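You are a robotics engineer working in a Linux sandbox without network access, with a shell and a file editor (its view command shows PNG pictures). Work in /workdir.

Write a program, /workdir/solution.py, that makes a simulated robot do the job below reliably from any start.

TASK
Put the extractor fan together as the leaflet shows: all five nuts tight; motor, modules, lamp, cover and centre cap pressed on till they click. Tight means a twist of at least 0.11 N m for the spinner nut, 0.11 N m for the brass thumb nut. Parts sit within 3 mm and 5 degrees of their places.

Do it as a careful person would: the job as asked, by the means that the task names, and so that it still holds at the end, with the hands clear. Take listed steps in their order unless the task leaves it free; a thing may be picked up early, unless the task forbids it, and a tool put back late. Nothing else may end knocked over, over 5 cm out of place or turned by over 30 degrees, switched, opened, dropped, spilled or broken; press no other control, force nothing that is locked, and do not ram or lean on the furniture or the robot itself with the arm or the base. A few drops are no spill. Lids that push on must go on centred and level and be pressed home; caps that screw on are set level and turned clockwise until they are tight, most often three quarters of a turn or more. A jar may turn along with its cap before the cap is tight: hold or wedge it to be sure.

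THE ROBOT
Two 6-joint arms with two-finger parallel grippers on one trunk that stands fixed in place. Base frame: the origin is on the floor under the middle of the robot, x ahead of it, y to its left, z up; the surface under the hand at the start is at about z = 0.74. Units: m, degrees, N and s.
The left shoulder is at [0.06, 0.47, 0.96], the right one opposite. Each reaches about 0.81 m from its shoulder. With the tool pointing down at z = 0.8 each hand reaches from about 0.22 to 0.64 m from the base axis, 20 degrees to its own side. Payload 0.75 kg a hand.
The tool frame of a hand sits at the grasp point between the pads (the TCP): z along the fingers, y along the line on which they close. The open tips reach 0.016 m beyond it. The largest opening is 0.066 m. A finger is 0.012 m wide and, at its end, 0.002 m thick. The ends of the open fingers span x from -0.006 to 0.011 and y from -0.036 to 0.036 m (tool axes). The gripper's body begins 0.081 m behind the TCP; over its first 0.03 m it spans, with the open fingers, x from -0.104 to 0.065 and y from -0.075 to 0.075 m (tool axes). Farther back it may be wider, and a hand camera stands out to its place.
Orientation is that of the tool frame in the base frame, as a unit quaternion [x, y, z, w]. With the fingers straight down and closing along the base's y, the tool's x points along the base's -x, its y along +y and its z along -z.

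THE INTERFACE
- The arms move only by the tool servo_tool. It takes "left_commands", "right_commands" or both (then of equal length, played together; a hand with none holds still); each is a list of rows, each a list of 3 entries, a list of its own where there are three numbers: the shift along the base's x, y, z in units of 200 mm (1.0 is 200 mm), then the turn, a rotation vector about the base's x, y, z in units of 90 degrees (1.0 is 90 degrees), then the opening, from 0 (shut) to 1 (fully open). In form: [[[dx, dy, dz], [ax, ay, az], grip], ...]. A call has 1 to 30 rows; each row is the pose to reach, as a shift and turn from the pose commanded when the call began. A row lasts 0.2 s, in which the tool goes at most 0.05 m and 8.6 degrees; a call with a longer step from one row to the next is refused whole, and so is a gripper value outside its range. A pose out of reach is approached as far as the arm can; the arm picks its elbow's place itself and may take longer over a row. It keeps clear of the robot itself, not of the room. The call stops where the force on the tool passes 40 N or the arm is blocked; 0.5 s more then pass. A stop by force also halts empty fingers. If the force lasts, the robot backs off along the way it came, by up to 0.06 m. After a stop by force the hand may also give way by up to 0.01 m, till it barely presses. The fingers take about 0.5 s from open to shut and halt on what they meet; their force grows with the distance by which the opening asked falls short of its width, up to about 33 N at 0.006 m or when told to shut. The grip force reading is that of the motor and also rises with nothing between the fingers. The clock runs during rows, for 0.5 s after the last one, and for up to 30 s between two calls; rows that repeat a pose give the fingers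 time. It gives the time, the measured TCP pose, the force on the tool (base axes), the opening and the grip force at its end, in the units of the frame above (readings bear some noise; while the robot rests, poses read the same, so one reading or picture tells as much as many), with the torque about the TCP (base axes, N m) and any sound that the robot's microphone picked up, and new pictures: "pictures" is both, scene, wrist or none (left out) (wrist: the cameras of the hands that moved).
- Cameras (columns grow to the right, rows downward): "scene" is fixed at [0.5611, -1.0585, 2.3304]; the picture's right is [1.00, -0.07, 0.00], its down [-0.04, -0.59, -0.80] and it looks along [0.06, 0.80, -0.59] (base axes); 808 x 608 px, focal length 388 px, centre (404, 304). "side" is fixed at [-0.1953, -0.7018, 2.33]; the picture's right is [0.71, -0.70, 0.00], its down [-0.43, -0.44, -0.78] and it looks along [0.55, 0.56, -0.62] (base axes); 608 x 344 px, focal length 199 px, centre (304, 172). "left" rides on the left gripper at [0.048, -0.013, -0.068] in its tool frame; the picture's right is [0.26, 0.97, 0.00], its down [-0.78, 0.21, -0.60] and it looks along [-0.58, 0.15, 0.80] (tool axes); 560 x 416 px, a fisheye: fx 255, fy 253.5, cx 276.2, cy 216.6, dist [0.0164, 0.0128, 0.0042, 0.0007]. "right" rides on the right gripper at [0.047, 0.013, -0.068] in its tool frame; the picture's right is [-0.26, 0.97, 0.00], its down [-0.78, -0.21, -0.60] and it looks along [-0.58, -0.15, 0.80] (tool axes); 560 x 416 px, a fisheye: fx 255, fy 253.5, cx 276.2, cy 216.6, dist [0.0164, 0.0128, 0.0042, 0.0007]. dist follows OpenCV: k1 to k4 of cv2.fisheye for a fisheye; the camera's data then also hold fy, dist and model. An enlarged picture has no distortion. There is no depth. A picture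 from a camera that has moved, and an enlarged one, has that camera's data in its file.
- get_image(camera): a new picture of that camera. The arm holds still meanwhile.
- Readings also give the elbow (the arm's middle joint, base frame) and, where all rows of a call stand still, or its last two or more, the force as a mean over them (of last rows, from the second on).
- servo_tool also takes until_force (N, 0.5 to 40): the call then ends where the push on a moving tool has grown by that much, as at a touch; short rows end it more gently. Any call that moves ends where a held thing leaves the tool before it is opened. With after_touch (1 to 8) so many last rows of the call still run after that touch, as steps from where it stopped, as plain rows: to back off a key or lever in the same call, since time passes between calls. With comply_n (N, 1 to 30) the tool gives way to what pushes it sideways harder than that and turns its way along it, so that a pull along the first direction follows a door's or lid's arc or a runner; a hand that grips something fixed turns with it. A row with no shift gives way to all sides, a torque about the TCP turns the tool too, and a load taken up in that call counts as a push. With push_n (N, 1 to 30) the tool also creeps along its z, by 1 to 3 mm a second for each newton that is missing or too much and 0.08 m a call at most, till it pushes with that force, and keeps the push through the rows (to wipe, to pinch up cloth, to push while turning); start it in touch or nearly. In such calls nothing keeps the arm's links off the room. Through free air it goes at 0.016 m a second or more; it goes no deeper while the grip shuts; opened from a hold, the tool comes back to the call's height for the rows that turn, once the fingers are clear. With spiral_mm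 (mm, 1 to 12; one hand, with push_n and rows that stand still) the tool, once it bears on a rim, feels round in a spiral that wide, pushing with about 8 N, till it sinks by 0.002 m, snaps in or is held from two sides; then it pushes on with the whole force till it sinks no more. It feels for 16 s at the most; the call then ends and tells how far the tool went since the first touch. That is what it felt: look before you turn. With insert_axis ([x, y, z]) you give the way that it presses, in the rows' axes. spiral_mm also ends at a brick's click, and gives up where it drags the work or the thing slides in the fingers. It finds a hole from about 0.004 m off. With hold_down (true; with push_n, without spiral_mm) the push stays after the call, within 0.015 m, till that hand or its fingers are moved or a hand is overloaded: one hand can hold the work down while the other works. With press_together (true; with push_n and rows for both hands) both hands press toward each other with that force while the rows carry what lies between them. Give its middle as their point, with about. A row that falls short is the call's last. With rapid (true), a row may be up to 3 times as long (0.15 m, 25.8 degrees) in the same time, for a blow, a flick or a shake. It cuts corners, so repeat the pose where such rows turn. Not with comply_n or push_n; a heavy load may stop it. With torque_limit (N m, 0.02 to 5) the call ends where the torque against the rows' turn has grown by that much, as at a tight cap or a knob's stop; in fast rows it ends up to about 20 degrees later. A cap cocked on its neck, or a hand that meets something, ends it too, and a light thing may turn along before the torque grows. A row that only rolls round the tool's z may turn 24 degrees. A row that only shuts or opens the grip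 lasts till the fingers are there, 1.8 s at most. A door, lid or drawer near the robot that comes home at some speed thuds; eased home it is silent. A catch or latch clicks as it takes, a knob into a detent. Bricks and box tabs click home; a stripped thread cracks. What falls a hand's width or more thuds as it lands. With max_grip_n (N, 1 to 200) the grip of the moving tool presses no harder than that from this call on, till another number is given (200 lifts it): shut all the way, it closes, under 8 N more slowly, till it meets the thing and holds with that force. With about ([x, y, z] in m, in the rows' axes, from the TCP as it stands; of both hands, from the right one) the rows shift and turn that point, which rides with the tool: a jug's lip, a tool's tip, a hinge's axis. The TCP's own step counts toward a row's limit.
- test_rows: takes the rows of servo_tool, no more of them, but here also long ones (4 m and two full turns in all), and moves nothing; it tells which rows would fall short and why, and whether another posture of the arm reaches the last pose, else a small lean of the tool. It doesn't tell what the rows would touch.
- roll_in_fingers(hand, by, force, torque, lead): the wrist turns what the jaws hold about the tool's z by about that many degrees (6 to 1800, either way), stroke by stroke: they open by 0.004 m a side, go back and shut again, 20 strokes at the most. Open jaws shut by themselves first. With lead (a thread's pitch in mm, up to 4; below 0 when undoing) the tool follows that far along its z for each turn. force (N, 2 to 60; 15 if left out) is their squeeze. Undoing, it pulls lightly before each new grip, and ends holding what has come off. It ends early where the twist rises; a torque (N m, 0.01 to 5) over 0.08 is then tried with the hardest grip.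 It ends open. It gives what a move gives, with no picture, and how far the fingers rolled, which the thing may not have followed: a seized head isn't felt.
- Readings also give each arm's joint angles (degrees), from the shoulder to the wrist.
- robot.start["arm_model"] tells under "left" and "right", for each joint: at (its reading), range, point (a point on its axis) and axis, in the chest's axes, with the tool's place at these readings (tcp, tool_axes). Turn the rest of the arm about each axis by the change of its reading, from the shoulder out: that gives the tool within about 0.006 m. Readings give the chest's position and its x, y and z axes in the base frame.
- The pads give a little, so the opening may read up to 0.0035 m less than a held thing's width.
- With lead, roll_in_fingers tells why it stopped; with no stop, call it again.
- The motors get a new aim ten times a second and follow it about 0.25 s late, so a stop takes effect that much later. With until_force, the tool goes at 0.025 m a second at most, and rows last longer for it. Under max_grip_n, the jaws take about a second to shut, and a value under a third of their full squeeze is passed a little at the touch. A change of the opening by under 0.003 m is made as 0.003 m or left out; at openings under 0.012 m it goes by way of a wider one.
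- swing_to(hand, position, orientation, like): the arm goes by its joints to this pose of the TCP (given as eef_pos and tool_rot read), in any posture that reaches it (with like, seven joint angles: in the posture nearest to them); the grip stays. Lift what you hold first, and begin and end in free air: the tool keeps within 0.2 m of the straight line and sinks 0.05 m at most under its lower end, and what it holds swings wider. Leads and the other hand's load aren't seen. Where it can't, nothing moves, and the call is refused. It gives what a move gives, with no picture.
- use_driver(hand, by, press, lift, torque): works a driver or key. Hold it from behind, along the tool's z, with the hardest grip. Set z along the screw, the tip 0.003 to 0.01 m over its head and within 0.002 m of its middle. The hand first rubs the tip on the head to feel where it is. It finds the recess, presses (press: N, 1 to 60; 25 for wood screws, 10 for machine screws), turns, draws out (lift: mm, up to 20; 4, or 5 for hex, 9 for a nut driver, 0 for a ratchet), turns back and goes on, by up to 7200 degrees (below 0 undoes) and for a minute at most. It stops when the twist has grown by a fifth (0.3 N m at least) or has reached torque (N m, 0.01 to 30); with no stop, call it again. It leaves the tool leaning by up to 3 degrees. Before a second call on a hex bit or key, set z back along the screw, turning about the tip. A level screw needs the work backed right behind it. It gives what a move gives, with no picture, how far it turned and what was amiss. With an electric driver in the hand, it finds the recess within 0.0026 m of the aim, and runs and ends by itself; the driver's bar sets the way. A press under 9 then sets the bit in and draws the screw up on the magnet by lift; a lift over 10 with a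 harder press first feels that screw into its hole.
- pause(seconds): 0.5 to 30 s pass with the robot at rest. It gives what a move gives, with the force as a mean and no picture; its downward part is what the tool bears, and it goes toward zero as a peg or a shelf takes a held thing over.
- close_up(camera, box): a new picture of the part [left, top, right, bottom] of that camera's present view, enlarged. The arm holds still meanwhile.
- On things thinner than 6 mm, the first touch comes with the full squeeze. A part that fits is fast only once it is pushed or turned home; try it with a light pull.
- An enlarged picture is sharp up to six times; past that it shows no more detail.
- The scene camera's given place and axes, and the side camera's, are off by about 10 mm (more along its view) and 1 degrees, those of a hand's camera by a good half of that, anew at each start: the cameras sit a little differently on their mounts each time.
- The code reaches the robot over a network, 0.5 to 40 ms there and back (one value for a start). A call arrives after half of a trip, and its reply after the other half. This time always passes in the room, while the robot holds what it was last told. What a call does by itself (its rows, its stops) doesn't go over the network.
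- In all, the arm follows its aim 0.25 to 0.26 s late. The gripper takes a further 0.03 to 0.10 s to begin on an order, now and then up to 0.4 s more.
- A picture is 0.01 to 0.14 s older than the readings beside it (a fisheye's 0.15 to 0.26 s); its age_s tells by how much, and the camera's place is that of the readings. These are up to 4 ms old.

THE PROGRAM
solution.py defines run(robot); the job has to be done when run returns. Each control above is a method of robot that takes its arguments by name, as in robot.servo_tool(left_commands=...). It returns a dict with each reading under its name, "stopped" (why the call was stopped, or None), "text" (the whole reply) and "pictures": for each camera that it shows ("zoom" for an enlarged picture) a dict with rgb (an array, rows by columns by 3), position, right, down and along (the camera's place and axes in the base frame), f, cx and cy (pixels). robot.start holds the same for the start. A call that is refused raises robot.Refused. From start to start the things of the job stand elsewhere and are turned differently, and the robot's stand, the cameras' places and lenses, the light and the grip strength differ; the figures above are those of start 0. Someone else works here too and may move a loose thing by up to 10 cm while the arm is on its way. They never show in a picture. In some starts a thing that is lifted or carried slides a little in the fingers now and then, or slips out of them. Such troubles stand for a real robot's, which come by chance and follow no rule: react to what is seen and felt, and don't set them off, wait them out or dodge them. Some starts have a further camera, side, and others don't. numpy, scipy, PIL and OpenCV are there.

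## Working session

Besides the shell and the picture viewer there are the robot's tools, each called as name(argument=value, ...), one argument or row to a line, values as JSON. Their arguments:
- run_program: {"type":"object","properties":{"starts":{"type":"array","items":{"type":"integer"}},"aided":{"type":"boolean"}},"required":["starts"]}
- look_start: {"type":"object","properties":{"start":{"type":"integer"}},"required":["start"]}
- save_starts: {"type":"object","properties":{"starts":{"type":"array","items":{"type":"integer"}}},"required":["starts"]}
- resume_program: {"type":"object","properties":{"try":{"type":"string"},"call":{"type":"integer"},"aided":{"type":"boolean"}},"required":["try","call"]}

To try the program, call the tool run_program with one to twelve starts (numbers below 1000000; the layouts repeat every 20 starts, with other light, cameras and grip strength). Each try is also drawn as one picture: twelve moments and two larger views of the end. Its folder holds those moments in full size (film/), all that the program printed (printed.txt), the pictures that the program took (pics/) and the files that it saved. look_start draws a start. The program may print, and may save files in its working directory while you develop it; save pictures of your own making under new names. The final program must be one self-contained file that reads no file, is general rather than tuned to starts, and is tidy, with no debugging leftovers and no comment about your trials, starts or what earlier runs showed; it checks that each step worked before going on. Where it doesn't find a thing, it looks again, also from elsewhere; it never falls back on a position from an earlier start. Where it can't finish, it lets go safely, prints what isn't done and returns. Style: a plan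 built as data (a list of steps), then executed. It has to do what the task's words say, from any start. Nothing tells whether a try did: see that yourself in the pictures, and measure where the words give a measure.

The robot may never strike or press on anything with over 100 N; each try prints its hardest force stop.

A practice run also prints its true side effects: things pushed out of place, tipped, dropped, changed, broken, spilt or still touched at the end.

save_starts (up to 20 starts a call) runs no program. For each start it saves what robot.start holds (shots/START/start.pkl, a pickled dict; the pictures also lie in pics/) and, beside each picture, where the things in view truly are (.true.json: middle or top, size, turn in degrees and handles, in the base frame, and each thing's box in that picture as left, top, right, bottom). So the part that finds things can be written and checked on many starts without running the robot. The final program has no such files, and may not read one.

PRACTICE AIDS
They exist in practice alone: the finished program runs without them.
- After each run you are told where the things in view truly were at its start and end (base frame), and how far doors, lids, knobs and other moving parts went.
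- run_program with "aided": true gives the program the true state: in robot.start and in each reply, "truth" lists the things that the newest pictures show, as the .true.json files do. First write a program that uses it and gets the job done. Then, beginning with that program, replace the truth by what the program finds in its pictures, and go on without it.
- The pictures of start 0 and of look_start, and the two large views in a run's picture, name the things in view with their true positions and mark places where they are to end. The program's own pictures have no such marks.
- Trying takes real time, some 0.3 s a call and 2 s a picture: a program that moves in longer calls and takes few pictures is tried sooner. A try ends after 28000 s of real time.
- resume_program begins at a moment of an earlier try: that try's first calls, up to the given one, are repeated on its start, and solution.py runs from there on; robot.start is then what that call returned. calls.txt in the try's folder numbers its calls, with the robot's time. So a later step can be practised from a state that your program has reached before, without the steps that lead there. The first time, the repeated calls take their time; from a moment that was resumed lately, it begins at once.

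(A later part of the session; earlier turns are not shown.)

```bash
        """The pose in the housing's frame of a part that is up to reach above its seat, or None if it is not there."""
        kind = part.kind
        view = self.look(arm, kind.middle(self.housing @ part.seat), max(65, kind.radius + 15), without=HOUSING)
        view.screens.append((kind.shape, self.housing @ part.seat))
        if not self._measure_housing(view, part):
            raise Trouble("the housing is not where it was")
        view.screens[-1] = (self.assembly(part), self.housing)
        poses = self.housing @ part.seat @ turn("z", around(12, 72 * DEG) if kind is IMPELLER else [0])
        found = sweep(view, kind.shape, poses, disc(1, 1, np.arange(-2, reach + 2)), 1.0, 3, peaks=3, screened=True)
        match = max((rate(view, kind, fit([view], kind.shape, pose, 2.0, (pose, [0.2, 0.2, 9, 0.02, 0.02, 1])), False)
                     for pose in [poses[0]] + found), key=lambda match: match.score)
        return inverse(self.housing) @ match.pose if match.score > PART_SEEN else None


E
rm src/s6_hands.py; cat > src/s7_hands.py <<'E'
# ------------------------------------------------------------------------------------- grasps

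PAD = move(z=FINGERTIP - 3)
STANDOFF = 38.0
GAP_TO_TAKE, GAP_TO_LET_GO = 14.0, 9.0


@dataclass
class Grasps:
    """Ways to hold a kind of part: tool poses in its frame, with what tells them apart."""
    poses: np.ndarray
    widths: np.ndarray
    azimuths: np.ndarray
    pitches: np.ndarray     # of the tool, off the part's axis
    costs: np.ndarray


@lru_cache(maxsize=None)
def grasps_of(kind):
    if kind in (SENSOR, TIMER, COVER):
        sides = [(90 * DEG + k * np.pi / 2, kind.widths[k % 2]) for k in range(4) if kind.widths[k % 2]]
    else:
        sides = [(angle, kind.widths[0]) for angle in around(20)]
    pitches = [10, 20, 28] + [36, 44, 52, 70, 90, 110] * (LYING in kind.rests) + [128, 136, 144, 170] * (UPSIDE_DOWN in kind.rests)
    side, pitch, lift = lattice(np.arange(len(sides)), np.r_[0, pitches, np.negative(pitches)] * DEG, [0, 2]).T
    azimuth, width = np.array(sides)[side.astype(int)].T
    height = np.where(np.abs(pitch) < 30 * DEG, kind.tips + 3, kind.waist)
    pad = inverse(PAD @ move(np.where(pitch == 0, 0, 2.5), 0, lift))
    return Grasps(move(z=height) @ turn("z", azimuth) @ turn("y", pitch) @ DOWN @ pad, width, azimuth, pitch, 0.2 * lift)


def hand_costs(arm, poses, openings, terrain, least=0.3):
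    """How awkward it is to put the open hand at each pose; infinite where it cannot go or would touch something."""
    costs = np.where(lean(DOWN @ poses) < 58 * DEG, strain(arm.solve(poses)), np.inf)
    for way_in in (poses @ move(z=-STANDOFF), move(z=60) @ poses):
        costs += 0.3 * strain(arm.solve(way_in))
    openings = np.minimum(np.broadcast_to(openings, costs.shape), WIDEST)
    for opening in np.unique(openings):
        some = np.flatnonzero(np.isfinite(costs) & (openings == opening))
        for batch in np.array_split(some, len(some) // 400 + 1):
            fingers, body = hand_points(round(opening))
            tight, loose = terrain.gap(poses[batch], fingers), terrain.gap(poses[batch], body, True)
            costs[batch] += np.where((tight < least) | (loose < 3), np.inf, np.clip(1 - loose / 20, 0, 1))
            costs[batch] += np.clip(-terrain.gap(poses[batch], fingers, True) / 10, 0, 0.6)
    return costs


def reach_costs(arm, points):
    """How awkward it is to work at points with the fingers straight down."""
    offset = points - arm.shoulder[:3, 3]
    poses = move(*np.moveaxis(points, -1, 0)) @ turn("z", np.arctan2(offset[..., 1], offset[..., 0])) @ DOWN @ inverse(PAD)
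    far = 0.3 * np.square(np.clip(length(offset[..., :2]) / 100 - 4.8, 0, None))
    return strain(arm.solve(poses)) + 0.3 * strain(arm.solve(move(z=65) @ poses)) + far


# ------------------------------------------------------------------------------ fine movement

def miss(arm, goal, tip):
    """Shift and turn, in the base's axes, that a point of the hand lacks from where a tool pose would put it."""
    now, wanted = arm.tool() @ tip, goal @ tip
    return np.r_[wanted[:3, 3] - now[:3, 3], to_vector(wanted @ inverse(now))[3:]]


def glide(arm, goal, step=12.0):
    """Moves the hand along a straight line."""
    arm.follow(arm.straight(arm.tool(), goal, step), rest=1)


def settle(arm, goal, tip, sideways, above):
    """Lowers a point of the hand to within the given distances beside and above its place; tells if that worked."""
    for _ in range(9):
        error = miss(arm, goal, tip)
        if length(error[:2]) < sideways and error[2] > -above:
            return True
        if error[2] > 0.5:
            return False
        error[2] = min(0.55 * (error[2] + 0.4 * above), -0.3)
        arm.nudge(error, tip)
    return False


def descend(arm, goal, tip, force, step):
    """Lowers a point of the hand along the vertical through its place, until the force is met or it is 4 mm past it."""
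    for _ in range(25):
        error = miss(arm, goal, tip)
        if arm.push() > force or error[2] > 4:
            return
        drift = error[:2] * np.clip(1 - 0.5 / max(length(error[:2]), 1e-3), 0, 1)
        arm.nudge(np.r_[0.6 * drift, -np.clip(-error[2] / 2, 2.0, step), 0.4 * error[3:]], tip)


def grab(arm, goal, width):
    """Goes from a short way off to a tool pose and shuts the fingers on something of that width."""
    arm.grip = min(width + GAP_TO_TAKE, WIDEST)
    waypoints = [arm.tool(), goal @ move(z=-26), goal @ move(z=-7)]
    arm.follow(np.concatenate([arm.straight(start, end, 10.0) for start, end in zip(waypoints, waypoints[1:])]), rest=1)
    settle(arm, goal, PAD, 1.2, 1.2)
    arm.set_grip(0, rest=3)
    if not grips(arm, width):
        let_go(arm, width)
        raise Trouble(f"the {arm.name} hand missed its hold")


def grips(arm, width):
    return -4.5 < arm.width() - width < 2.5


def let_go(arm, width):
    """Opens the fingers a little with the hand at rest, and draws them back."""
    arm.load = None
    arm.rest_at(arm.joints(), max(width, arm.width()) + GAP_TO_LET_GO)
    glide(arm, arm.tool() @ move(z=-45))


E
cat > src/s8_fitter.py <<'E'
# ------------------------------------------------------------------------------------ fitting

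@dataclass
class Thread:
    pitch: float
    span: float         # how far above its seat the nut takes the thread
    torque: float       # N m


@dataclass(eq=False)
class Fitting:
    """How one part goes on the housing."""
    kind: Kind
    seat: np.ndarray    # in the housing's frame
    entry: float        # how far above its seat the part first meets what takes it
    clicks: bool = False
    thread: Thread = None
    hover: float = 22.0

    def steepest_grasp(self):
        return (21 if self.clicks or self.kind is GRILLE else 1 if self.thread else 11) * DEG


@dataclass
class Hold:
    """A planned grasp, and the pose in which the part is to be put down again if it cannot go on from there."""
    arm: Arm
    tool: np.ndarray
    width: float
    relay: np.ndarray = None


TOUCH, HARDEST_PRESS = 6.0, 34.0
RELAY_COST = 1.2
STROKE = 160 * DEG


class Fitter(Bench):
    """Moves the housing and the parts."""

    def __init__(self, robot, fittings):
        super().__init__(robot, [fitting.kind for fitting in fittings])
        self.to_do = list(fittings)
        for arm in self.arms:
            arm.reset_aim()

    def _pair_costs(self, housings, part, fitting):
        """For each pose of the housing, the cost of a fitting with a part."""
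        points = (housings @ fitting.seat @ move(z=fitting.kind.tips + 3))[:, :3, 3]
        own = None if part.pose is None else self.holder(part) or self.nearest_arm(part.pose[:3, 3])
        costs = np.min([reach_costs(arm, points) + RELAY_COST * (own not in (arm, None)) for arm in self.arms], axis=0)
        if self.leaflet[0] is LEAFLET:
            costs += np.square(np.clip(apply(inverse(self.leaflet[1]), points)[:, 0] + 220, 0, None) / 50)
        return np.minimum(costs, 50)

    def _work_costs(self, housings, kind):
        """For each pose of the housing, the cost of all open fittings of a kind, and the best order of its parts."""
        parts = [part for part in self.parts if part.kind is kind and part.seat is None]
        fittings = [fitting for fitting in self.to_do if fitting.kind is kind][-len(parts):]
        table = {(part, fitting): self._pair_costs(housings, part, fitting) for part in parts for fitting in fittings}
        orders = list(permutations(parts))
        costs = np.array([sum((table[pair] for pair in zip(order, fittings)), np.zeros(len(housings))) for order in orders])
        return costs.min(0), orders[costs[:, 0].argmin()]

    def bring_housing(self):
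        """Slides the housing to where the arms reach its seats well."""
        x, y, angle = lattice(np.arange(285, 500, 15), np.arange(-300, 301, 15), around(24)).T
        places = move(x, y, TABLE) @ turn("z", angle) @ move(-DUCT_X)
        for _ in range(5):
            here, others = on_table(self.housing), self.terrain(HOUSING)
            poses = np.r_[[here], places[self._room_for_housing(places, others, 4)]]
            costs = sum(self._work_costs(poses, kind)[0] for kind in {fitting.kind for fitting in self.to_do})
            for part in self.loose():
                beyond = length(np.clip(np.abs((inverse(poses) @ part.pose)[:, :2, 3]) - [108, 80], 0, None))
                costs += 0.6 * np.clip(1 - (beyond - part.kind.core) / 35, 0, 1)
            costs[1:] += 0.5 + length(poses[1:, :3, 3] - here[:3, 3]) / 500 + 0.25 * np.abs(heading(inverse(here) @ poses[1:]))
            terrain = self.terrain()
            holds = [(arm, *self._holds_on_housing(arm, terrain)) for arm in self.arms]
            better = np.argsort(costs)[:(costs < costs[0]).sum()]
            drag = next(filter(None, (self._plan_drag(here, poses[index], holds, others) for index in better)), None)
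            if drag is None:
                return
            self._drag(*drag)

    def _room_for_housing(self, poses, terrain, margin):
        plate = lattice(spread(-108 - margin, 108 + margin, 9), spread(-80 - margin, 80 + margin, 9), [0])
        rim = plate[(np.abs(plate[:, :2]) > [108 + margin - 1, 80 + margin - 1]).any(1)]
        free = (terrain.gap(poses, rim, wide=margin > 0) > -2) & (apply(poses, rim)[..., 0].min(1) > self.front())
        for part in self.loose():
            free &= (np.abs((inverse(poses) @ part.pose)[:, :2, 3]) > [108, 80]).any(1)
        return free

    def _holds_on_housing(self, arm, terrain):
        """Tool poses in the housing's frame, widths and costs, for holds on the duct's wall or on the cover."""
        cover = next((part for part in self.parts if part.kind is COVER and part.seat is not None), None)
        if cover:
            poses, width = cover.seat @ grasps_of(COVER).poses, COVER.widths[0]
        else:
            angle, side, pitch = lattice(around(18), [-90 * DEG, 90 * DEG], np.arange(-30, 31, 10) * DEG).T
            poses = move(DUCT_X, 0, 50) @ turn("z", angle) @ move(51.65) @ turn("z", side) @ turn("y", pitch) @ DOWN @ inverse(PAD)
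            width = 3.5
        costs = hand_costs(arm, self.housing @ poses, width + GAP_TO_TAKE + 4, terrain)
        costs += lean(DOWN @ poses) + length(poses[:, :2, 3]) / 100
        return poses[np.isfinite(costs)], width, costs[np.isfinite(costs)]

    def _plan_drag(self, start, end, holds, terrain):
        """The best hold by which the housing can be slid from one pose to another, or None."""
        turned = heading(inverse(start) @ end)
        shares = np.linspace(0, 1, int(max(length(end[:3, 3] - start[:3, 3]) / 12, abs(turned) / (5 * DEG))) + 2)
        way = move(*(shares[:, None] * (end - start)[:3, 3]).T) @ start @ turn("z", shares * turned)
        if not self._room_for_housing(way[2:], terrain, 0).all():
            return None
        options = []
        for arm, poses, width, costs in holds:
            tools = way[:, None] @ poses
            joints = arm.solve(tools)
            costs = costs + strain(joints).max(0, initial=0) + 0.3 * strain(arm.solve(tools[-1] @ move(z=-50)))
            costs[np.abs(np.diff(joints, axis=0)).max((0, 2), initial=0) > 20 * DEG] = np.inf
            for index in np.argsort(costs)[:min(6, np.isfinite(costs).sum())]:
                if terrain.room(tools[:, index], 20, wide=True).min() > 8:
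                    options.append((costs[index], (arm, poses[index], width, way)))
        return min(options, key=lambda option: option[0])[1] if options else None

    def _drag(self, arm, hold, width, way):
        self.use(arm).grip = WIDEST
        travel(arm, self.housing @ hold @ move(z=-STANDOFF - 20), self.terrain())
        view = self.look(arm, (self.housing @ hold)[:3, 3], 110, without=HOUSING)
        if self._measure_housing(view, None) and length(self.housing[:3, 3] - way[0, :3, 3]) < 15:
            grab(arm, self.housing @ hold, width)
            try:
                arm.follow(arm.solve(move(z=2) @ way[1:] @ hold))
            finally:
                self.housing = on_table(arm.tool() @ inverse(hold))
                let_go(arm, width + 6)
        arm.grip = WIDEST
        self.find_housing(arm)

    def _seat_costs(self, arm, fitting, holds, widths, terrain):
        """The costs of the hand at a fitting's seat, for each heading of the part and each hold, with those seats."""
        seats = fitting.seat @ (MOTOR if fitting.kind is IMPELLER else fitting.kind).spins
        costs = hand_costs(arm, products(self.housing @ seats, holds), np.tile(widths + GAP_TO_LET_GO, len(seats)), terrain, -1.0)
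        return costs.reshape(len(seats), -1), seats

    def _plan_hold(self, part, fitting):
        """The best grasp with which a part can go on, or else one with which it can be put down in a better way."""
        grasps, terrain = grasps_of(part.kind), self.terrain(part)
        tools = part.pose @ grasps.poses
        picks, options = {}, []
        for arm in self.arms:
            picks[arm] = hand_costs(arm, tools, grasps.widths + GAP_TO_TAKE, terrain) + grasps.costs
            picks[arm] += 0.5 * effort(arm, tools) + np.square(lean(DOWN @ tools))
            direct = np.flatnonzero((np.abs(grasps.pitches) < fitting.steepest_grasp()) & np.isfinite(picks[arm]))
            direct = direct[np.argsort((picks[arm] + 1.5 * np.abs(grasps.pitches))[direct])[:60]]
            if len(direct):
                costs = self._seat_costs(arm, fitting, grasps.poses[direct], grasps.widths[direct], terrain)[0].min(0)
                costs += (picks[arm] + 1.5 * np.abs(grasps.pitches))[direct]
                options.append((costs.min(), Hold(arm, tools[direct[costs.argmin()]], grasps.widths[direct[costs.argmin()]])))
        if min((cost for cost, _ in options), default=np.inf) > 2 + RELAY_COST:
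            for arm in self.arms:
                for pitch in np.unique(grasps.pitches[np.isfinite(picks[arm])]):
                    index = np.where(grasps.pitches == pitch, picks[arm], np.inf).argmin()
                    cost, relay = self._plan_relay(arm, fitting, grasps.poses[index], grasps.widths[index], terrain)
                    options.append((cost + picks[arm][index] + 2 + RELAY_COST, Hold(arm, tools[index], grasps.widths[index], relay)))
        cost, hold = min(options, key=lambda option: option[0], default=(np.inf, None))
        if np.isinf(cost):
            raise Trouble(f"no hand can take the {part.kind.name}")
        return hold

    def _plan_relay(self, arm, fitting, hold, width, terrain):
        """The cost and pose of the best way to put a held part down, so that it can be taken better afterwards."""
        kind = fitting.kind
        spots = lattice(np.arange(self.front() + kind.radius + 15, 560, 20), np.arange(-560, 561, 20), [0.0])
        spots = spots[terrain.level_spots(spots, kind.radius + (24 if kind.radius < 40 else 8))]
        spots[:, 2] = terrain.height(spots)
        seat = (self.housing @ fitting.seat)[:3, 3]
        servers = [other for other in self.arms if np.isfinite(reach_costs(other, seat))] or self.arms
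        worth = np.min([reach_costs(other, spots + [0, 0, kind.waist]) + 0.5 * min(reach_costs(other, seat), 9)
                        for other in servers], axis=0) + length(spots - seat) / 500
        frames = products(move(*spots.T), turn("z", around(12)))
        across = turn("z", np.arctan2(hold[0, 1], hold[1, 1]))
        best = (np.inf, None)
        for rest in set(kind.rests) | {-LYING if LYING in kind.rests else UPRIGHT}:
            attitude = turn("y", rest) @ across @ move(z=-kind.waist)
            if lean(DOWN @ attitude @ hold) > 55 * DEG:
                continue
            poses = frames @ move(z=-apply(attitude, kind.hull)[:, 2].min()) @ attitude
            if abs(rest) == LYING:
                costs = np.min([strain(arm.solve(frames @ turn("y", rest / 2) @ turn("z", roll) @ DOWN @ inverse(PAD)))
                                for roll in (0, np.pi)], axis=0) + np.repeat(reach_costs(arm, spots), 12)
            else:
                costs = np.repeat(reach_costs(arm, spots) if rest else worth, 12)
            costs = costs + 2.5 * abs(rest) + np.square(lean(DOWN @ attitude @ hold)) + 0.3 * effort(arm, poses @ hold)
            order = np.argsort(costs)[:min(np.isfinite(costs).sum(), 300)]
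            costs = costs[order] + hand_costs(arm, poses[order] @ hold, width + GAP_TO_LET_GO, terrain)
            if len(order) and costs.min() < best[0]:
                best = (costs.min(), poses[order[costs.argmin()]])
        return best

    def _take(self, part, fitting):
        """Gets a part into a hand that can put it on, by way of the table if it must be turned or passed across."""
        looks = 0
        for _ in range(16):
            if part.lost:
                self.find_parts()
                if part.lost:
                    raise Trouble(f"the {part.kind.name} was not found")
            hold = self._plan_hold(part, fitting)
            arm = self.use(hold.arm)
            away = inverse(hold.tool @ move(z=-STANDOFF)) @ arm.tool()
            if not looks or length(away[:3, 3]) > 14 or length(to_vector(away)[3:]) > (12 if looks < 3 else 25) * DEG:
                arm.grip = WIDEST
                travel(arm, hold.tool @ move(z=-STANDOFF), self.terrain())
                self.measure_loose(arm, part)
                looks = 0 if part.lost else looks + 1
                continue
            grab(arm, hold.tool, hold.width)
            x, _, z = (inverse(arm.tool()) @ hold.tool @ PAD)[:3, 3] - PAD[:3, 3]
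            arm.load = (part, move(x, 0, z) @ inverse(hold.tool) @ part.pose)
            if hold.relay is None:
                return arm
            self._put_down(arm, hold.relay)
            looks = 0
        raise Trouble(f"the {part.kind.name} could not be taken")

    def _carry(self, arm, goal):
        """Takes the held part to a tool pose."""
        width = arm.width()
        travel(arm, goal, self.terrain())
        if arm.width() < width - 4:
            raise Trouble(f"the {arm.load[0].kind.name} slipped out")

    def _put_down(self, arm, pose):
        part, held = arm.load
        goal = pose @ inverse(held)
        self._carry(arm, move(z=16) @ goal)
        glide(arm, move(z=5) @ goal, 5.0)
        descend(arm, goal, PAD, arm.push() + TOUCH - 1, 2.0)
        part.pose = move(*(arm.tool() @ held - pose)[:2, 3]) @ pose
        let_go(arm, arm.width() + 2)

    def _put_aside(self, arm, fitting):
        """Puts the held part down on a free spot."""
        part, held = arm.load
        _, pose = self._plan_relay(arm, fitting, inverse(held), arm.width(), self.terrain())
        if pose is None:
            raise Trouble(f"there is no room to put the {part.kind.name} down")
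        self._put_down(arm, pose)

    def _offer(self, arm, fitting):
        """Brings the held part over its seat and measures both there. Returns the seat, turned as the part will go in."""
        for _ in range(4):
            hold = inverse(arm.load[1])
            costs, seats = self._seat_costs(arm, fitting, hold[None], np.array([arm.width()]), self.terrain())
            tools = move(z=fitting.entry + fitting.hover) @ self.housing @ seats @ hold
            costs = costs[:, 0] + effort(arm, tools)
            if fitting.thread:
                costs += 3 * (arm.solve(tools)[:, 5] + STROKE)
            if np.isinf(costs.min()):
                self._put_aside(arm, fitting)
                raise Trouble(f"the {arm.name} hand cannot put the {fitting.kind.name} on as it holds it")
            seat = seats[costs.argmin()]
            self._carry(arm, tools[costs.argmin()])
            if not self.measure_held(arm):
                self.find_housing(arm)
            elif length((inverse(self.housing @ seat) @ arm.tool() @ arm.load[1])[:2, 3]) < 9:
                break
        else:
            raise Trouble("the housing was not seen under the part")
        held = arm.load[1]
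        if fitting.thread and (length(fitting.kind.middle(held)[:2]) > 2.6 or lean(DOWN @ held) > 7 * DEG
                               or not 0.5 < held[2, 3] - FINGERTIP < 8):
            self._put_aside(arm, fitting)
            raise Trouble(f"the {fitting.kind.name} was not straight in the fingers")
        if fitting.thread:
            arm.load = (arm.load[0], move(*fitting.kind.middle(held)) @ DOWN @ turn("z", heading(DOWN @ held))
                        @ move(z=-fitting.kind.waist))
        if fitting.kind.symmetry in (0, IMPELLER.symmetry):
            seat = seat @ turn("z", heading(inverse(self.housing @ seat) @ arm.tool() @ arm.load[1]))
        return seat

    def _height(self, arm, seat):
        """How far the held part is above its seat."""
        return (inverse(self.housing @ seat) @ arm.tool() @ arm.load[1])[2, 3]

    def _insert(self, arm, fitting, seat):
        """Lowers the held part into what takes it, feeling for the way in if it stops at the entry."""
        held = arm.load[1]
        goal = self.housing @ seat @ inverse(held)
        glide(arm, move(z=fitting.entry + 11) @ goal, 5.0)
        force = arm.push() + TOUCH
        settle(arm, move(z=fitting.entry + 0.5) @ goal, held, 0.7, 2.5)
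        descend(arm, move(z=fitting.entry - 8) @ goal if fitting.entry > 12 else goal, held, force, 2.0)
        if self._height(arm, seat) > fitting.entry - 2.8:
            arm.feel_round(8, 3)
        if fitting.entry > 12 and self._height(arm, seat) < fitting.entry - 2.8:
            descend(arm, goal, held, force, 7.0)

    def _press(self, arm):
        """Presses harder and harder until there is a click; tells whether there was."""
        clicks = self.link.clicks
        for _ in range(16):
            if self.link.clicks > clicks or arm.push() > HARDEST_PRESS:
                break
            arm.bear_down(3.0)
        return self.link.clicks > clicks

    def _press_with_tips(self, arm, part):
        """Presses a part that sits in its place with the fingertips; tells whether it clicked."""
        kind = part.kind
        arm.grip = float(np.clip(kind.widths[0] - 8, 6, 24))
        top = kind.shape.skin[length(kind.shape.skin[:, :2]) > arm.grip / 2, 2].max()
        tip = move(3, 0, FINGERTIP)
        poses = self.housing @ part.seat @ move(z=top) @ turn("z", around(4 if kind.symmetry else 12)) @ DOWN @ inverse(tip)
        costs = effort(arm, poses)
        if np.isinf(costs.min()):
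            raise Trouble(f"the {arm.name} hand cannot press the {kind.name}")
        goal, clicks = poses[costs.argmin()], self.link.clicks
        travel(arm, move(z=30) @ goal, self.terrain())
        glide(arm, move(z=12) @ goal, 5.0)
        descend(arm, goal, tip, arm.push() + TOUCH, 3.0)
        self._press(arm)
        glide(arm, move(z=50) @ arm.tool())
        return self.link.clicks > clicks

    def _screw(self, arm, fitting, part):
        """Turns the held nut down stroke by stroke and then tight, and lets it go."""
        thread, width = fitting.thread, fitting.kind.widths[0]
        seated = self.housing @ fitting.seat @ move(z=fitting.kind.tips + 3) @ DOWN @ inverse(PAD)
        squeezed = arm.width()

        def regrip(turns, roll, push):
            joints = arm.solve(move(z=max(thread.span - thread.pitch * turns, 0.3)) @ seated)
            arm.rest_at(np.r_[joints[:5], arm.aim[5]], squeezed + GAP_TO_LET_GO)
            arm.load, part.seat = None, fitting.seat
            arm.roll(roll)
            arm.set_grip(squeezed - 6, rest=1)
            if not grips(arm, width):
                raise Trouble(f"the {fitting.kind.name} was not there to be gripped again")
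            arm.bear_down(push, rest=0)

        for stroke in range(1, 15):
            snug = arm.roll(STROKE, torque=0.08)
            if arm.load and self._height(arm, fitting.seat) > thread.span + 1.6:
                if snug or stroke > 2:
                    raise Trouble(f"the {fitting.kind.name} did not take the thread")
                arm.roll(-STROKE)
                continue
            regrip(9 if snug else stroke * STROKE / np.pi, -STROKE, 16 if snug else 10)
            if snug and arm.roll(-STROKE + 140 * DEG, 5 * DEG, thread.torque):
                let_go(arm, width + 2)
                return
        raise Trouble(f"the {fitting.kind.name} did not get tight")

    def _put_on(self, arm, fitting, part):
        """Puts the held part on and lets it go; tells whether it clicked home or got tight."""
        seat, clicks = self._offer(arm, fitting), self.link.clicks
        self._insert(arm, fitting, seat)
        if fitting.thread:
            arm.rest_at(arm.joints(), 0)
            arm.bear_down(10, rest=0)
            self._screw(arm, fitting, part)
            return True
        clicked = fitting.clicks and (self.link.clicks > clicks or self._press(arm))
        if not clicked and self._height(arm, seat) > (fitting.entry - 2.5 if fitting.clicks else 3.5):
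            raise Trouble(f"the {fitting.kind.name} did not go in")
        part.seat = seat
        let_go(arm, fitting.kind.widths[0] if fitting.kind is not TIMER else 0)
        return clicked

    def _see_seated(self, fitting, part, arm):
        """How high a part that was let go at its seat sits above it; None if it is not there or askew."""
        for bearing in (None, 30, -30):
            if bearing is not None:
                arm = self.use(min(self.arms, key=lambda arm: min(reach_costs(arm, (self.housing @ part.seat)[:3, 3]), 99)))
                arm.grip = WIDEST
                self.find_housing(arm)
                go_to_view(arm, self.terrain(), part.kind.middle(self.housing @ part.seat), 140 + part.kind.radius, bearing, 22)
            elif arm is None:
                continue
            pose = self.measure_seated(arm, part, fitting.entry)
            if pose is not None and length((pose - part.seat)[:2, 3]) < 2.8 and lean(pose) < 8 * DEG:
                return arm, pose[2, 3] - part.seat[2, 3]
        return arm, None

    def fit_part(self, fitting):
        """Carries out a fitting and makes sure that it worked, trying again in whatever way is called for."""
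        part = self._work_costs(self.housing[None], fitting.kind)[1][0]
        for attempt in range(8):
            try:
                if self._try_fitting(fitting, part, attempt):
                    self.to_do.remove(fitting)
                    return
            except Trouble as trouble:
                print(f"{fitting.kind.name}: {trouble}; trying again")
                self._recover(fitting)
        raise Trouble(f"the {fitting.kind.name} could not be fitted")

    def _try_fitting(self, fitting, part, attempt):
        arm, fast = None, False
        if part.seat is None:
            if attempt % 3 == 2 and self.holder(part):
                self._put_aside(self.holder(part), fitting)
            if not self.holder(part) and self._pair_costs(self.housing[None], part, fitting)[0] > 4:
                self.bring_housing()
            arm = self.holder(part) or self._take(part, fitting)
            fast = self._put_on(arm, fitting, part)
            if fast and fitting.clicks:
                return True
        for _ in range(3):
            arm, height = self._see_seated(fitting, part, arm)
            if height is None or not (fitting.clicks or fitting.thread) and height > 2.5:
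                part.pose, part.lost, part.seat = self.housing @ part.seat, True, None
                raise Trouble(f"the {fitting.kind.name} is not in its place")
            if height < 2.0 and fast or not (fitting.clicks or fitting.thread):
                return True
            if fitting.clicks:
                if self._press_with_tips(arm, part):
                    return True
            else:
                poses = self.housing @ part.seat @ move(z=max(height, 0) + part.kind.tips + 3) @ MOTOR.spins @ DOWN @ inverse(PAD)
                goal = poses[np.abs(arm.solve(poses)[:, 5] + STROKE - 15 * DEG).argmin()]
                travel(arm, goal @ move(z=-STANDOFF), self.terrain())
                grab(arm, goal, part.kind.widths[0])
                arm.bear_down(10, rest=0)
                self._screw(arm, fitting, part)
            fast = True
        raise Trouble(f"the {fitting.kind.name} does not go all the way home")

    def _recover(self, fitting):
        """Gets the hands free after a trouble; a part that has left the fingers is looked for at its seat or below."""
        for arm in self.arms:
            if arm.load and arm.width() < 0.5 * min(filter(None, arm.load[0].kind.widths)):
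                part, held = arm.load
                arm.load, part.pose = None, arm.tool() @ held
                if length((part.pose - self.housing @ fitting.seat)[:2, 3]) < 12:
                    part.seat = fitting.seat @ turn("z", heading(inverse(self.housing) @ part.pose))
                else:
                    part.lost = True
            if arm.tool()[2, 3] > TABLE + 170:
                continue
            try:
                if arm.load:
                    glide(arm, move(z=30) @ arm.tool())
                else:
                    let_go(arm, arm.width() + 2)
            except Trouble as trouble:
                print(f"while getting clear: {trouble}")

    def clear_hands(self):
        """Puts down what is still held and takes both hands away."""
        for arm in self.arms:
            if arm.load:
                self._put_aside(self.use(arm), next(fitting for fitting in self.to_do if fitting.kind is arm.load[0].kind))
        for arm in self.arms:
            park(arm, self.high_terrain())


E
cat > src/s9_plan.py <<'E'
# --------------------------------------------------------------------------------------- plan

FITTINGS = [
    ("press the motor in", Fitting(MOTOR, move(DUCT_X, 0, 6), 13.7, clicks=True)),
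    ("put the impeller on", Fitting(IMPELLER, move(DUCT_X, 0, 37), 32)),
    ("tighten the spinner nut", Fitting(SPINNER, move(DUCT_X, 0, 61), 8, thread=Thread(1.0, 5.4, 0.18))),
    ("press the lamp in", Fitting(LAMP, move(SOCKET_X, -58, PLATE_TOP), 7.3, clicks=True)),
    ("press the humidity sensor in", Fitting(SENSOR, move(SOCKET_X, -8, PLATE_TOP), 7.7, clicks=True)),
    ("press the timer in", Fitting(TIMER, move(SOCKET_X, 42, PLATE_TOP), 7.7, clicks=True)),
    ("press the cover on", Fitting(COVER, move(SOCKET_X, 20, PLATE_TOP), 7.7, clicks=True, hover=38)),
    ("put the grille on", Fitting(GRILLE, move(DUCT_X, 0, 64.5), 13)),
    *((f"tighten thumb nut {number}", Fitting(NUT, move(x, y, 69), 10, thread=Thread(0.8, 4.4, 0.2)))
      for number, (x, y) in enumerate(STUDS, 1)),
    ("press the centre cap on", Fitting(CAP, move(DUCT_X, 0, 82.6), 5.4, clicks=True)),
]

PLAN = [
    ("calibrate the left arm", Fitter.calibrate, (0,)),
    ("find the leaflet", Fitter.find_leaflet, ()),
    ("find the left board", Fitter.find_board, (0,)),
    ("calibrate the right arm", Fitter.calibrate, (1,)),
    ("find the right board", Fitter.find_board, (1,)),
    ("find the parts", Fitter.find_parts, ()),
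    ("bring the housing within reach", Fitter.bring_housing, ()),
    *((name, Fitter.fit_part, (fitting,)) for name, fitting in FITTINGS),
]


def carry_out(fitter, plan):
    """Does the steps in their order, a step that fails once more, and stops at one that fails again."""
    for index, (name, action, arguments) in enumerate(plan):
        for _ in range(2):
            try:
                action(fitter, *arguments)
                print(f"done: {name}")
                break
            except Trouble as trouble:
                print(f"{name}: {trouble}")
        else:
            print("not done: " + "; ".join(name for name, _, _ in plan[index:]))
            break
    try:
        fitter.clear_hands()
    except Trouble as trouble:
        print(f"the hands are not clear: {trouble}")


def run(robot):
    carry_out(Fitter(robot, [fitting for _, fitting in FITTINGS]), PLAN)
E
python3 - <<'E'
p='/workdir/src/s5b_find.py'; s=open(p).read()
s=s.replace("def rate(view, kind, match):","def rate(view, kind, match, whole=True):").replace("        if index == 0:","        if index == 0 and whole:")
open(p,'w').write(s)
E
cat > dev/h.py <<'E'


# ---- dev harness
import pickle, time, sys, io, traceback
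np.set_printoptions(precision=1, suppress=True, linewidth=220)
RESUME=globals().get('RESUME')
G=dict(link=None,t0=time.time(),ov=0)
LOG=open('log.txt','w',buffering=1); _print=print
def log(*a): _print('%4d %4.0f'%(G['link'].count,G['link'].readings['clock']) if G['link'] and hasattr(G['link'],'count') else '',*a,file=LOG)
def print(*a):
    log('##',*a)
    if not str(a[0]).startswith('done'): _print(*a)
def overlay(view,items,tag):
    im=view.rgb.copy()
    for shape,pose in items:
        for p in view.edges(shape,pose)[1]: cv2.circle(im,tuple(int(c) for c in np.rint(p*16)),14,(255,0,255),-1,cv2.LINE_AA,4)
    cv2.imwrite('ov_%04d_%s.jpg'%(G['link'].count,tag),im[...,::-1])
def wrap(owner,name,after=None,before=None):
    f=getattr(owner,name) if not isinstance(owner,dict) else owner[name]
    def g(*a,**k):
        c=before(*a,**k) if before else None
        r=f(*a,**k)
        if after: after(r,c,*a,**k)
        return r
    if isinstance(owner,dict): owner[name]=g
    else: setattr(owner,name,g)
def pv(p): return '%s L%.0f h%.0f'%(p[:3,3],lean(p)/DEG,heading(p)/DEG)
def _call(r,c,s,name,**k):
    s.count=getattr(s,'count',0)+1; G['link']=s
    if r.get('heard') or r.get('stopped'): log('   >',name,r.get('heard') or '',r.get('stopped') or '')
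    if 'spiral_mm' in k: log('   spiral',[l for l in r['text'].split('\n') if not l.startswith(('left_','right_','chest','clock','left joints','right joints','stops so'))])
wrap(Link,'call',_call)
def _look(v,c,arm,*a):
    G['view']=v; pickle.dump(dict(f=v.focal,cx=v.centre[0]+.5,cy=v.centre[1]+.5,pose=v.pose,tool=arm.tool(),width=round(arm.width()),neutral=v.neutral,png=cv2.imencode('.png',v.rgb)[1]),open('v_%04d.pkl'%G['link'].count,'wb'))
wrap(Arm,'look',_look)
GL=globals()
def _rh(m,c,view,shape,pose,*a):
    d=to_vector(inverse(pose)@m.pose); log('  housing %.2f'%m.score,d[:3],d[3:]/DEG); G['hm']=(shape,m.pose)
wrap(GL,'refind_housing',_rh)
wrap(GL,'search_housing',lambda m,c,*a:log('  search housing %.2f'%m.score,pv(m.pose)))
wrap(GL,'search_flat',lambda m,c,*a:log('  flat %.2f'%m.score,pv(m.pose)))
wrap(GL,'sight_fingers',lambda m,c,*a:log('  fingers',m and '%.2f'%m.score))
wrap(GL,'calibrate',lambda r,c,arm,f,h,*a:len(h)>5 and log('  cal',pv(r[0]),r[1]))
wrap(GL,'examine',lambda m,c,*a:G.update(ex=m))
wrap(GL,'rate',lambda m,c,*a:G.setdefault('rates',[]).append(m))
def _assign(sc,c,s,*a): log('  scores',' '.join('%s %.2f'%(p.kind.name[:5],v) for p,v in sc.items()))
wrap(Bench,'_assign',_assign)
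def _fp(r,c,s):
    for p in c: log('  part',p.kind.name,'LOST' if p.lost else pv(p.pose))
wrap(Bench,'find_parts',_fp,lambda s:[p for p in s.parts if p.lost])
def _ml(r,c,s,arm,p):
    m=G['ex']; o=[x.score for x in G['rates'] if x.pose[:3,2]@m.pose[:3,2]<.5]
    log('  loose',p.kind.name,'%.2f (other way %.2f)'%(m.score,max(o,default=0)),pv(m.pose),'moved',p.kind.middle(m.pose)-p.kind.middle(c)); overlay(G['view'],[(p.kind.shape,m.pose)],'loose')
wrap(Bench,'measure_loose',_ml,lambda s,arm,p:(G.update(rates=[]),p.pose)[1])
def _mh(r,c,s,arm):
    p,h=arm.load; v=G['view']; d=to_vector(h@inverse(c)); v.screens.pop(); m=fit([v],p.kind.shape,arm.tool()@h,.3)
    log('  held %.2f'%m.score,h[:3,3],'L%.1f'%(lean(DOWN@h)/DEG),'slid',p.kind.middle(h)-p.kind.middle(c),d[3:]/DEG,'w %.1f'%arm.width()); overlay(v,[(p.kind.shape,arm.tool()@h),G['hm']],'held')
wrap(Bench,'measure_held',_mh,lambda s,arm:arm.load[1])
def _ms(r,c,s,arm,p,reach):
    m=max(G['rates'],key=lambda m:m.score); log('  seated %.2f'%m.score,pv(inverse(s.housing@p.seat)@m.pose)); overlay(G['view'],[(p.kind.shape,m.pose)],'seated')
wrap(Bench,'measure_seated',_ms,lambda *a:G.update(rates=[]))
wrap(Fitter,'_plan_hold',lambda h,c,s,p,f:log('  hold',h.arm.name,'pitch %.0f lean %.0f'%(lean(DOWN@inverse(p.pose)@h.tool)/DEG,lean(DOWN@h.tool)/DEG),'w',h.width,'relay '+pv(h.relay) if h.relay is not None else '','%.1fs'%(time.time()-c)),lambda *a:time.time())
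wrap(Fitter,'_drag',lambda r,c,s,arm,hold,w,way:log('  dragged',arm.name,pv(way[0]),'->',pv(way[-1]),'got',pv(s.housing),'hold',hold[:3,3],'pitch %.0f'%(lean(DOWN@hold)/DEG)))
wrap(GL,'grab',lambda r,c,arm,goal,w:log('  grab miss',miss(arm,goal,PAD)[:3],'w %.1f'%arm.width()))
wrap(GL,'settle',lambda r,c,arm,goal,tip,*a:log('   settle',r,miss(arm,goal,tip)[:3],'F',arm.push(),'n',G['link'].count-c),lambda *a:G['link'].count)
wrap(GL,'descend',lambda r,c,arm,goal,tip,f,s:log('   descend',miss(arm,goal,tip)[:3],'F %.1f/%.1f'%(arm.push(),f),'n',G['link'].count-c),lambda *a:G['link'].count)
wrap(Fitter,'_insert',lambda r,c,s,arm,f,seat:log('  inserted',pv(inverse(s.housing@seat)@arm.tool()@arm.load[1])))
wrap(Fitter,'_press',lambda r,c,s,arm:log('  press',r,'F',arm.push(),'moved',arm.tool()[:3,3]-c),lambda s,arm:arm.tool()[:3,3])
def _roll(r,c,arm,angle,step=None,torque=None):
    if torque: f=G['fitting']; log('   roll',r,'%.0f'%(arm.joints()[5]/DEG),(inverse(G['fitter'].housing@f.seat)@arm.tool()@move(z=FINGERTIP+f.kind.tips))[:3,3],'F',arm.push(),'w %.1f'%arm.width())
wrap(Arm,'roll',_roll)
NAMED={id(v):k for k,v in GL.items() if isinstance(v,(Kind,Shape))}; NAMED.update({id(f):i for i,(n,f) in enumerate(FITTINGS)})
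class Pk(pickle.Pickler):
    def persistent_id(s,o): return NAMED.get(id(o)) if isinstance(o,(Kind,Shape,Fitting)) else None
class Up(pickle.Unpickler):
    def persistent_load(s,i): return FITTINGS[i][1] if isinstance(i,int) else GL[i]
def state_of(f):
    idx=f.parts.index
    return dict(f={k:v for k,v in f.__dict__.items() if k not in('link','arms','parts')},parts=[p.__dict__ for p in f.parts],arms=[{**a.__dict__,'link':None,'load':a.load and (idx(a.load[0]),a.load[1])} for a in f.arms],link={k:v for k,v in f.link.__dict__.items() if k!='robot'}|{'readings':{k:v for k,v in f.link.readings.items() if k!='pictures'}})
def restore(path,robot):
    D=Up(open(path,'rb')).load(); f=Fitter.__new__(Fitter); f.__dict__.update(D['f']); f.link=Link.__new__(Link); f.link.__dict__.update(D['link']); f.link.robot=robot; f.parts=[Part(**p) for p in D['parts']]; f.arms=[]
    for d in D['arms']:
        a=Arm.__new__(Arm); a.__dict__.update(d); a.link=f.link; a.load=a.load and (f.parts[a.load[0]],a.load[1]); f.arms.append(a)
    G['link']=f.link; G['fitter']=f; return f
def stepper(i,name,action):
    def go(f,*a):
        G['fitter']=f; G['fitting']=a[0] if a else None
        if G.get('step')!=i: Pk(open('state%d.pkl'%i,'wb')).dump(state_of(f))
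        G['step']=i; log('== %d %s (real %.0f s, cpu %.0f)'%(i,name,time.time()-G['t0'],time.process_time())); getattr(f,action.__name__)(*a)
    return go
PLAN=[(n,stepper(i,n,a),x) for i,(n,a,x) in enumerate(PLAN)]
def run(robot):
    try:
        if RESUME: carry_out(restore('/workdir/runs/%s/state%d.pkl'%RESUME[:2],robot),PLAN[RESUME[1]:RESUME[2]])
        else: carry_out(Fitter(robot,[f for _,f in FITTINGS]),PLAN[:GL.get('LAST')])
    except Exception: log(traceback.format_exc()); raise
    log('END real %.0f'%(time.time()-G['t0'])); _print('END',G['link'].readings['clock'])
E
dev/b.sh dev/h.py; python3 -m pyflakes dev/lib.py 2>&1 | head; wc -l dev/lib.py; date
```

```text
python3.13: No module named pyflakes
2062 dev/lib.py
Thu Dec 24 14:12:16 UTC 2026
```

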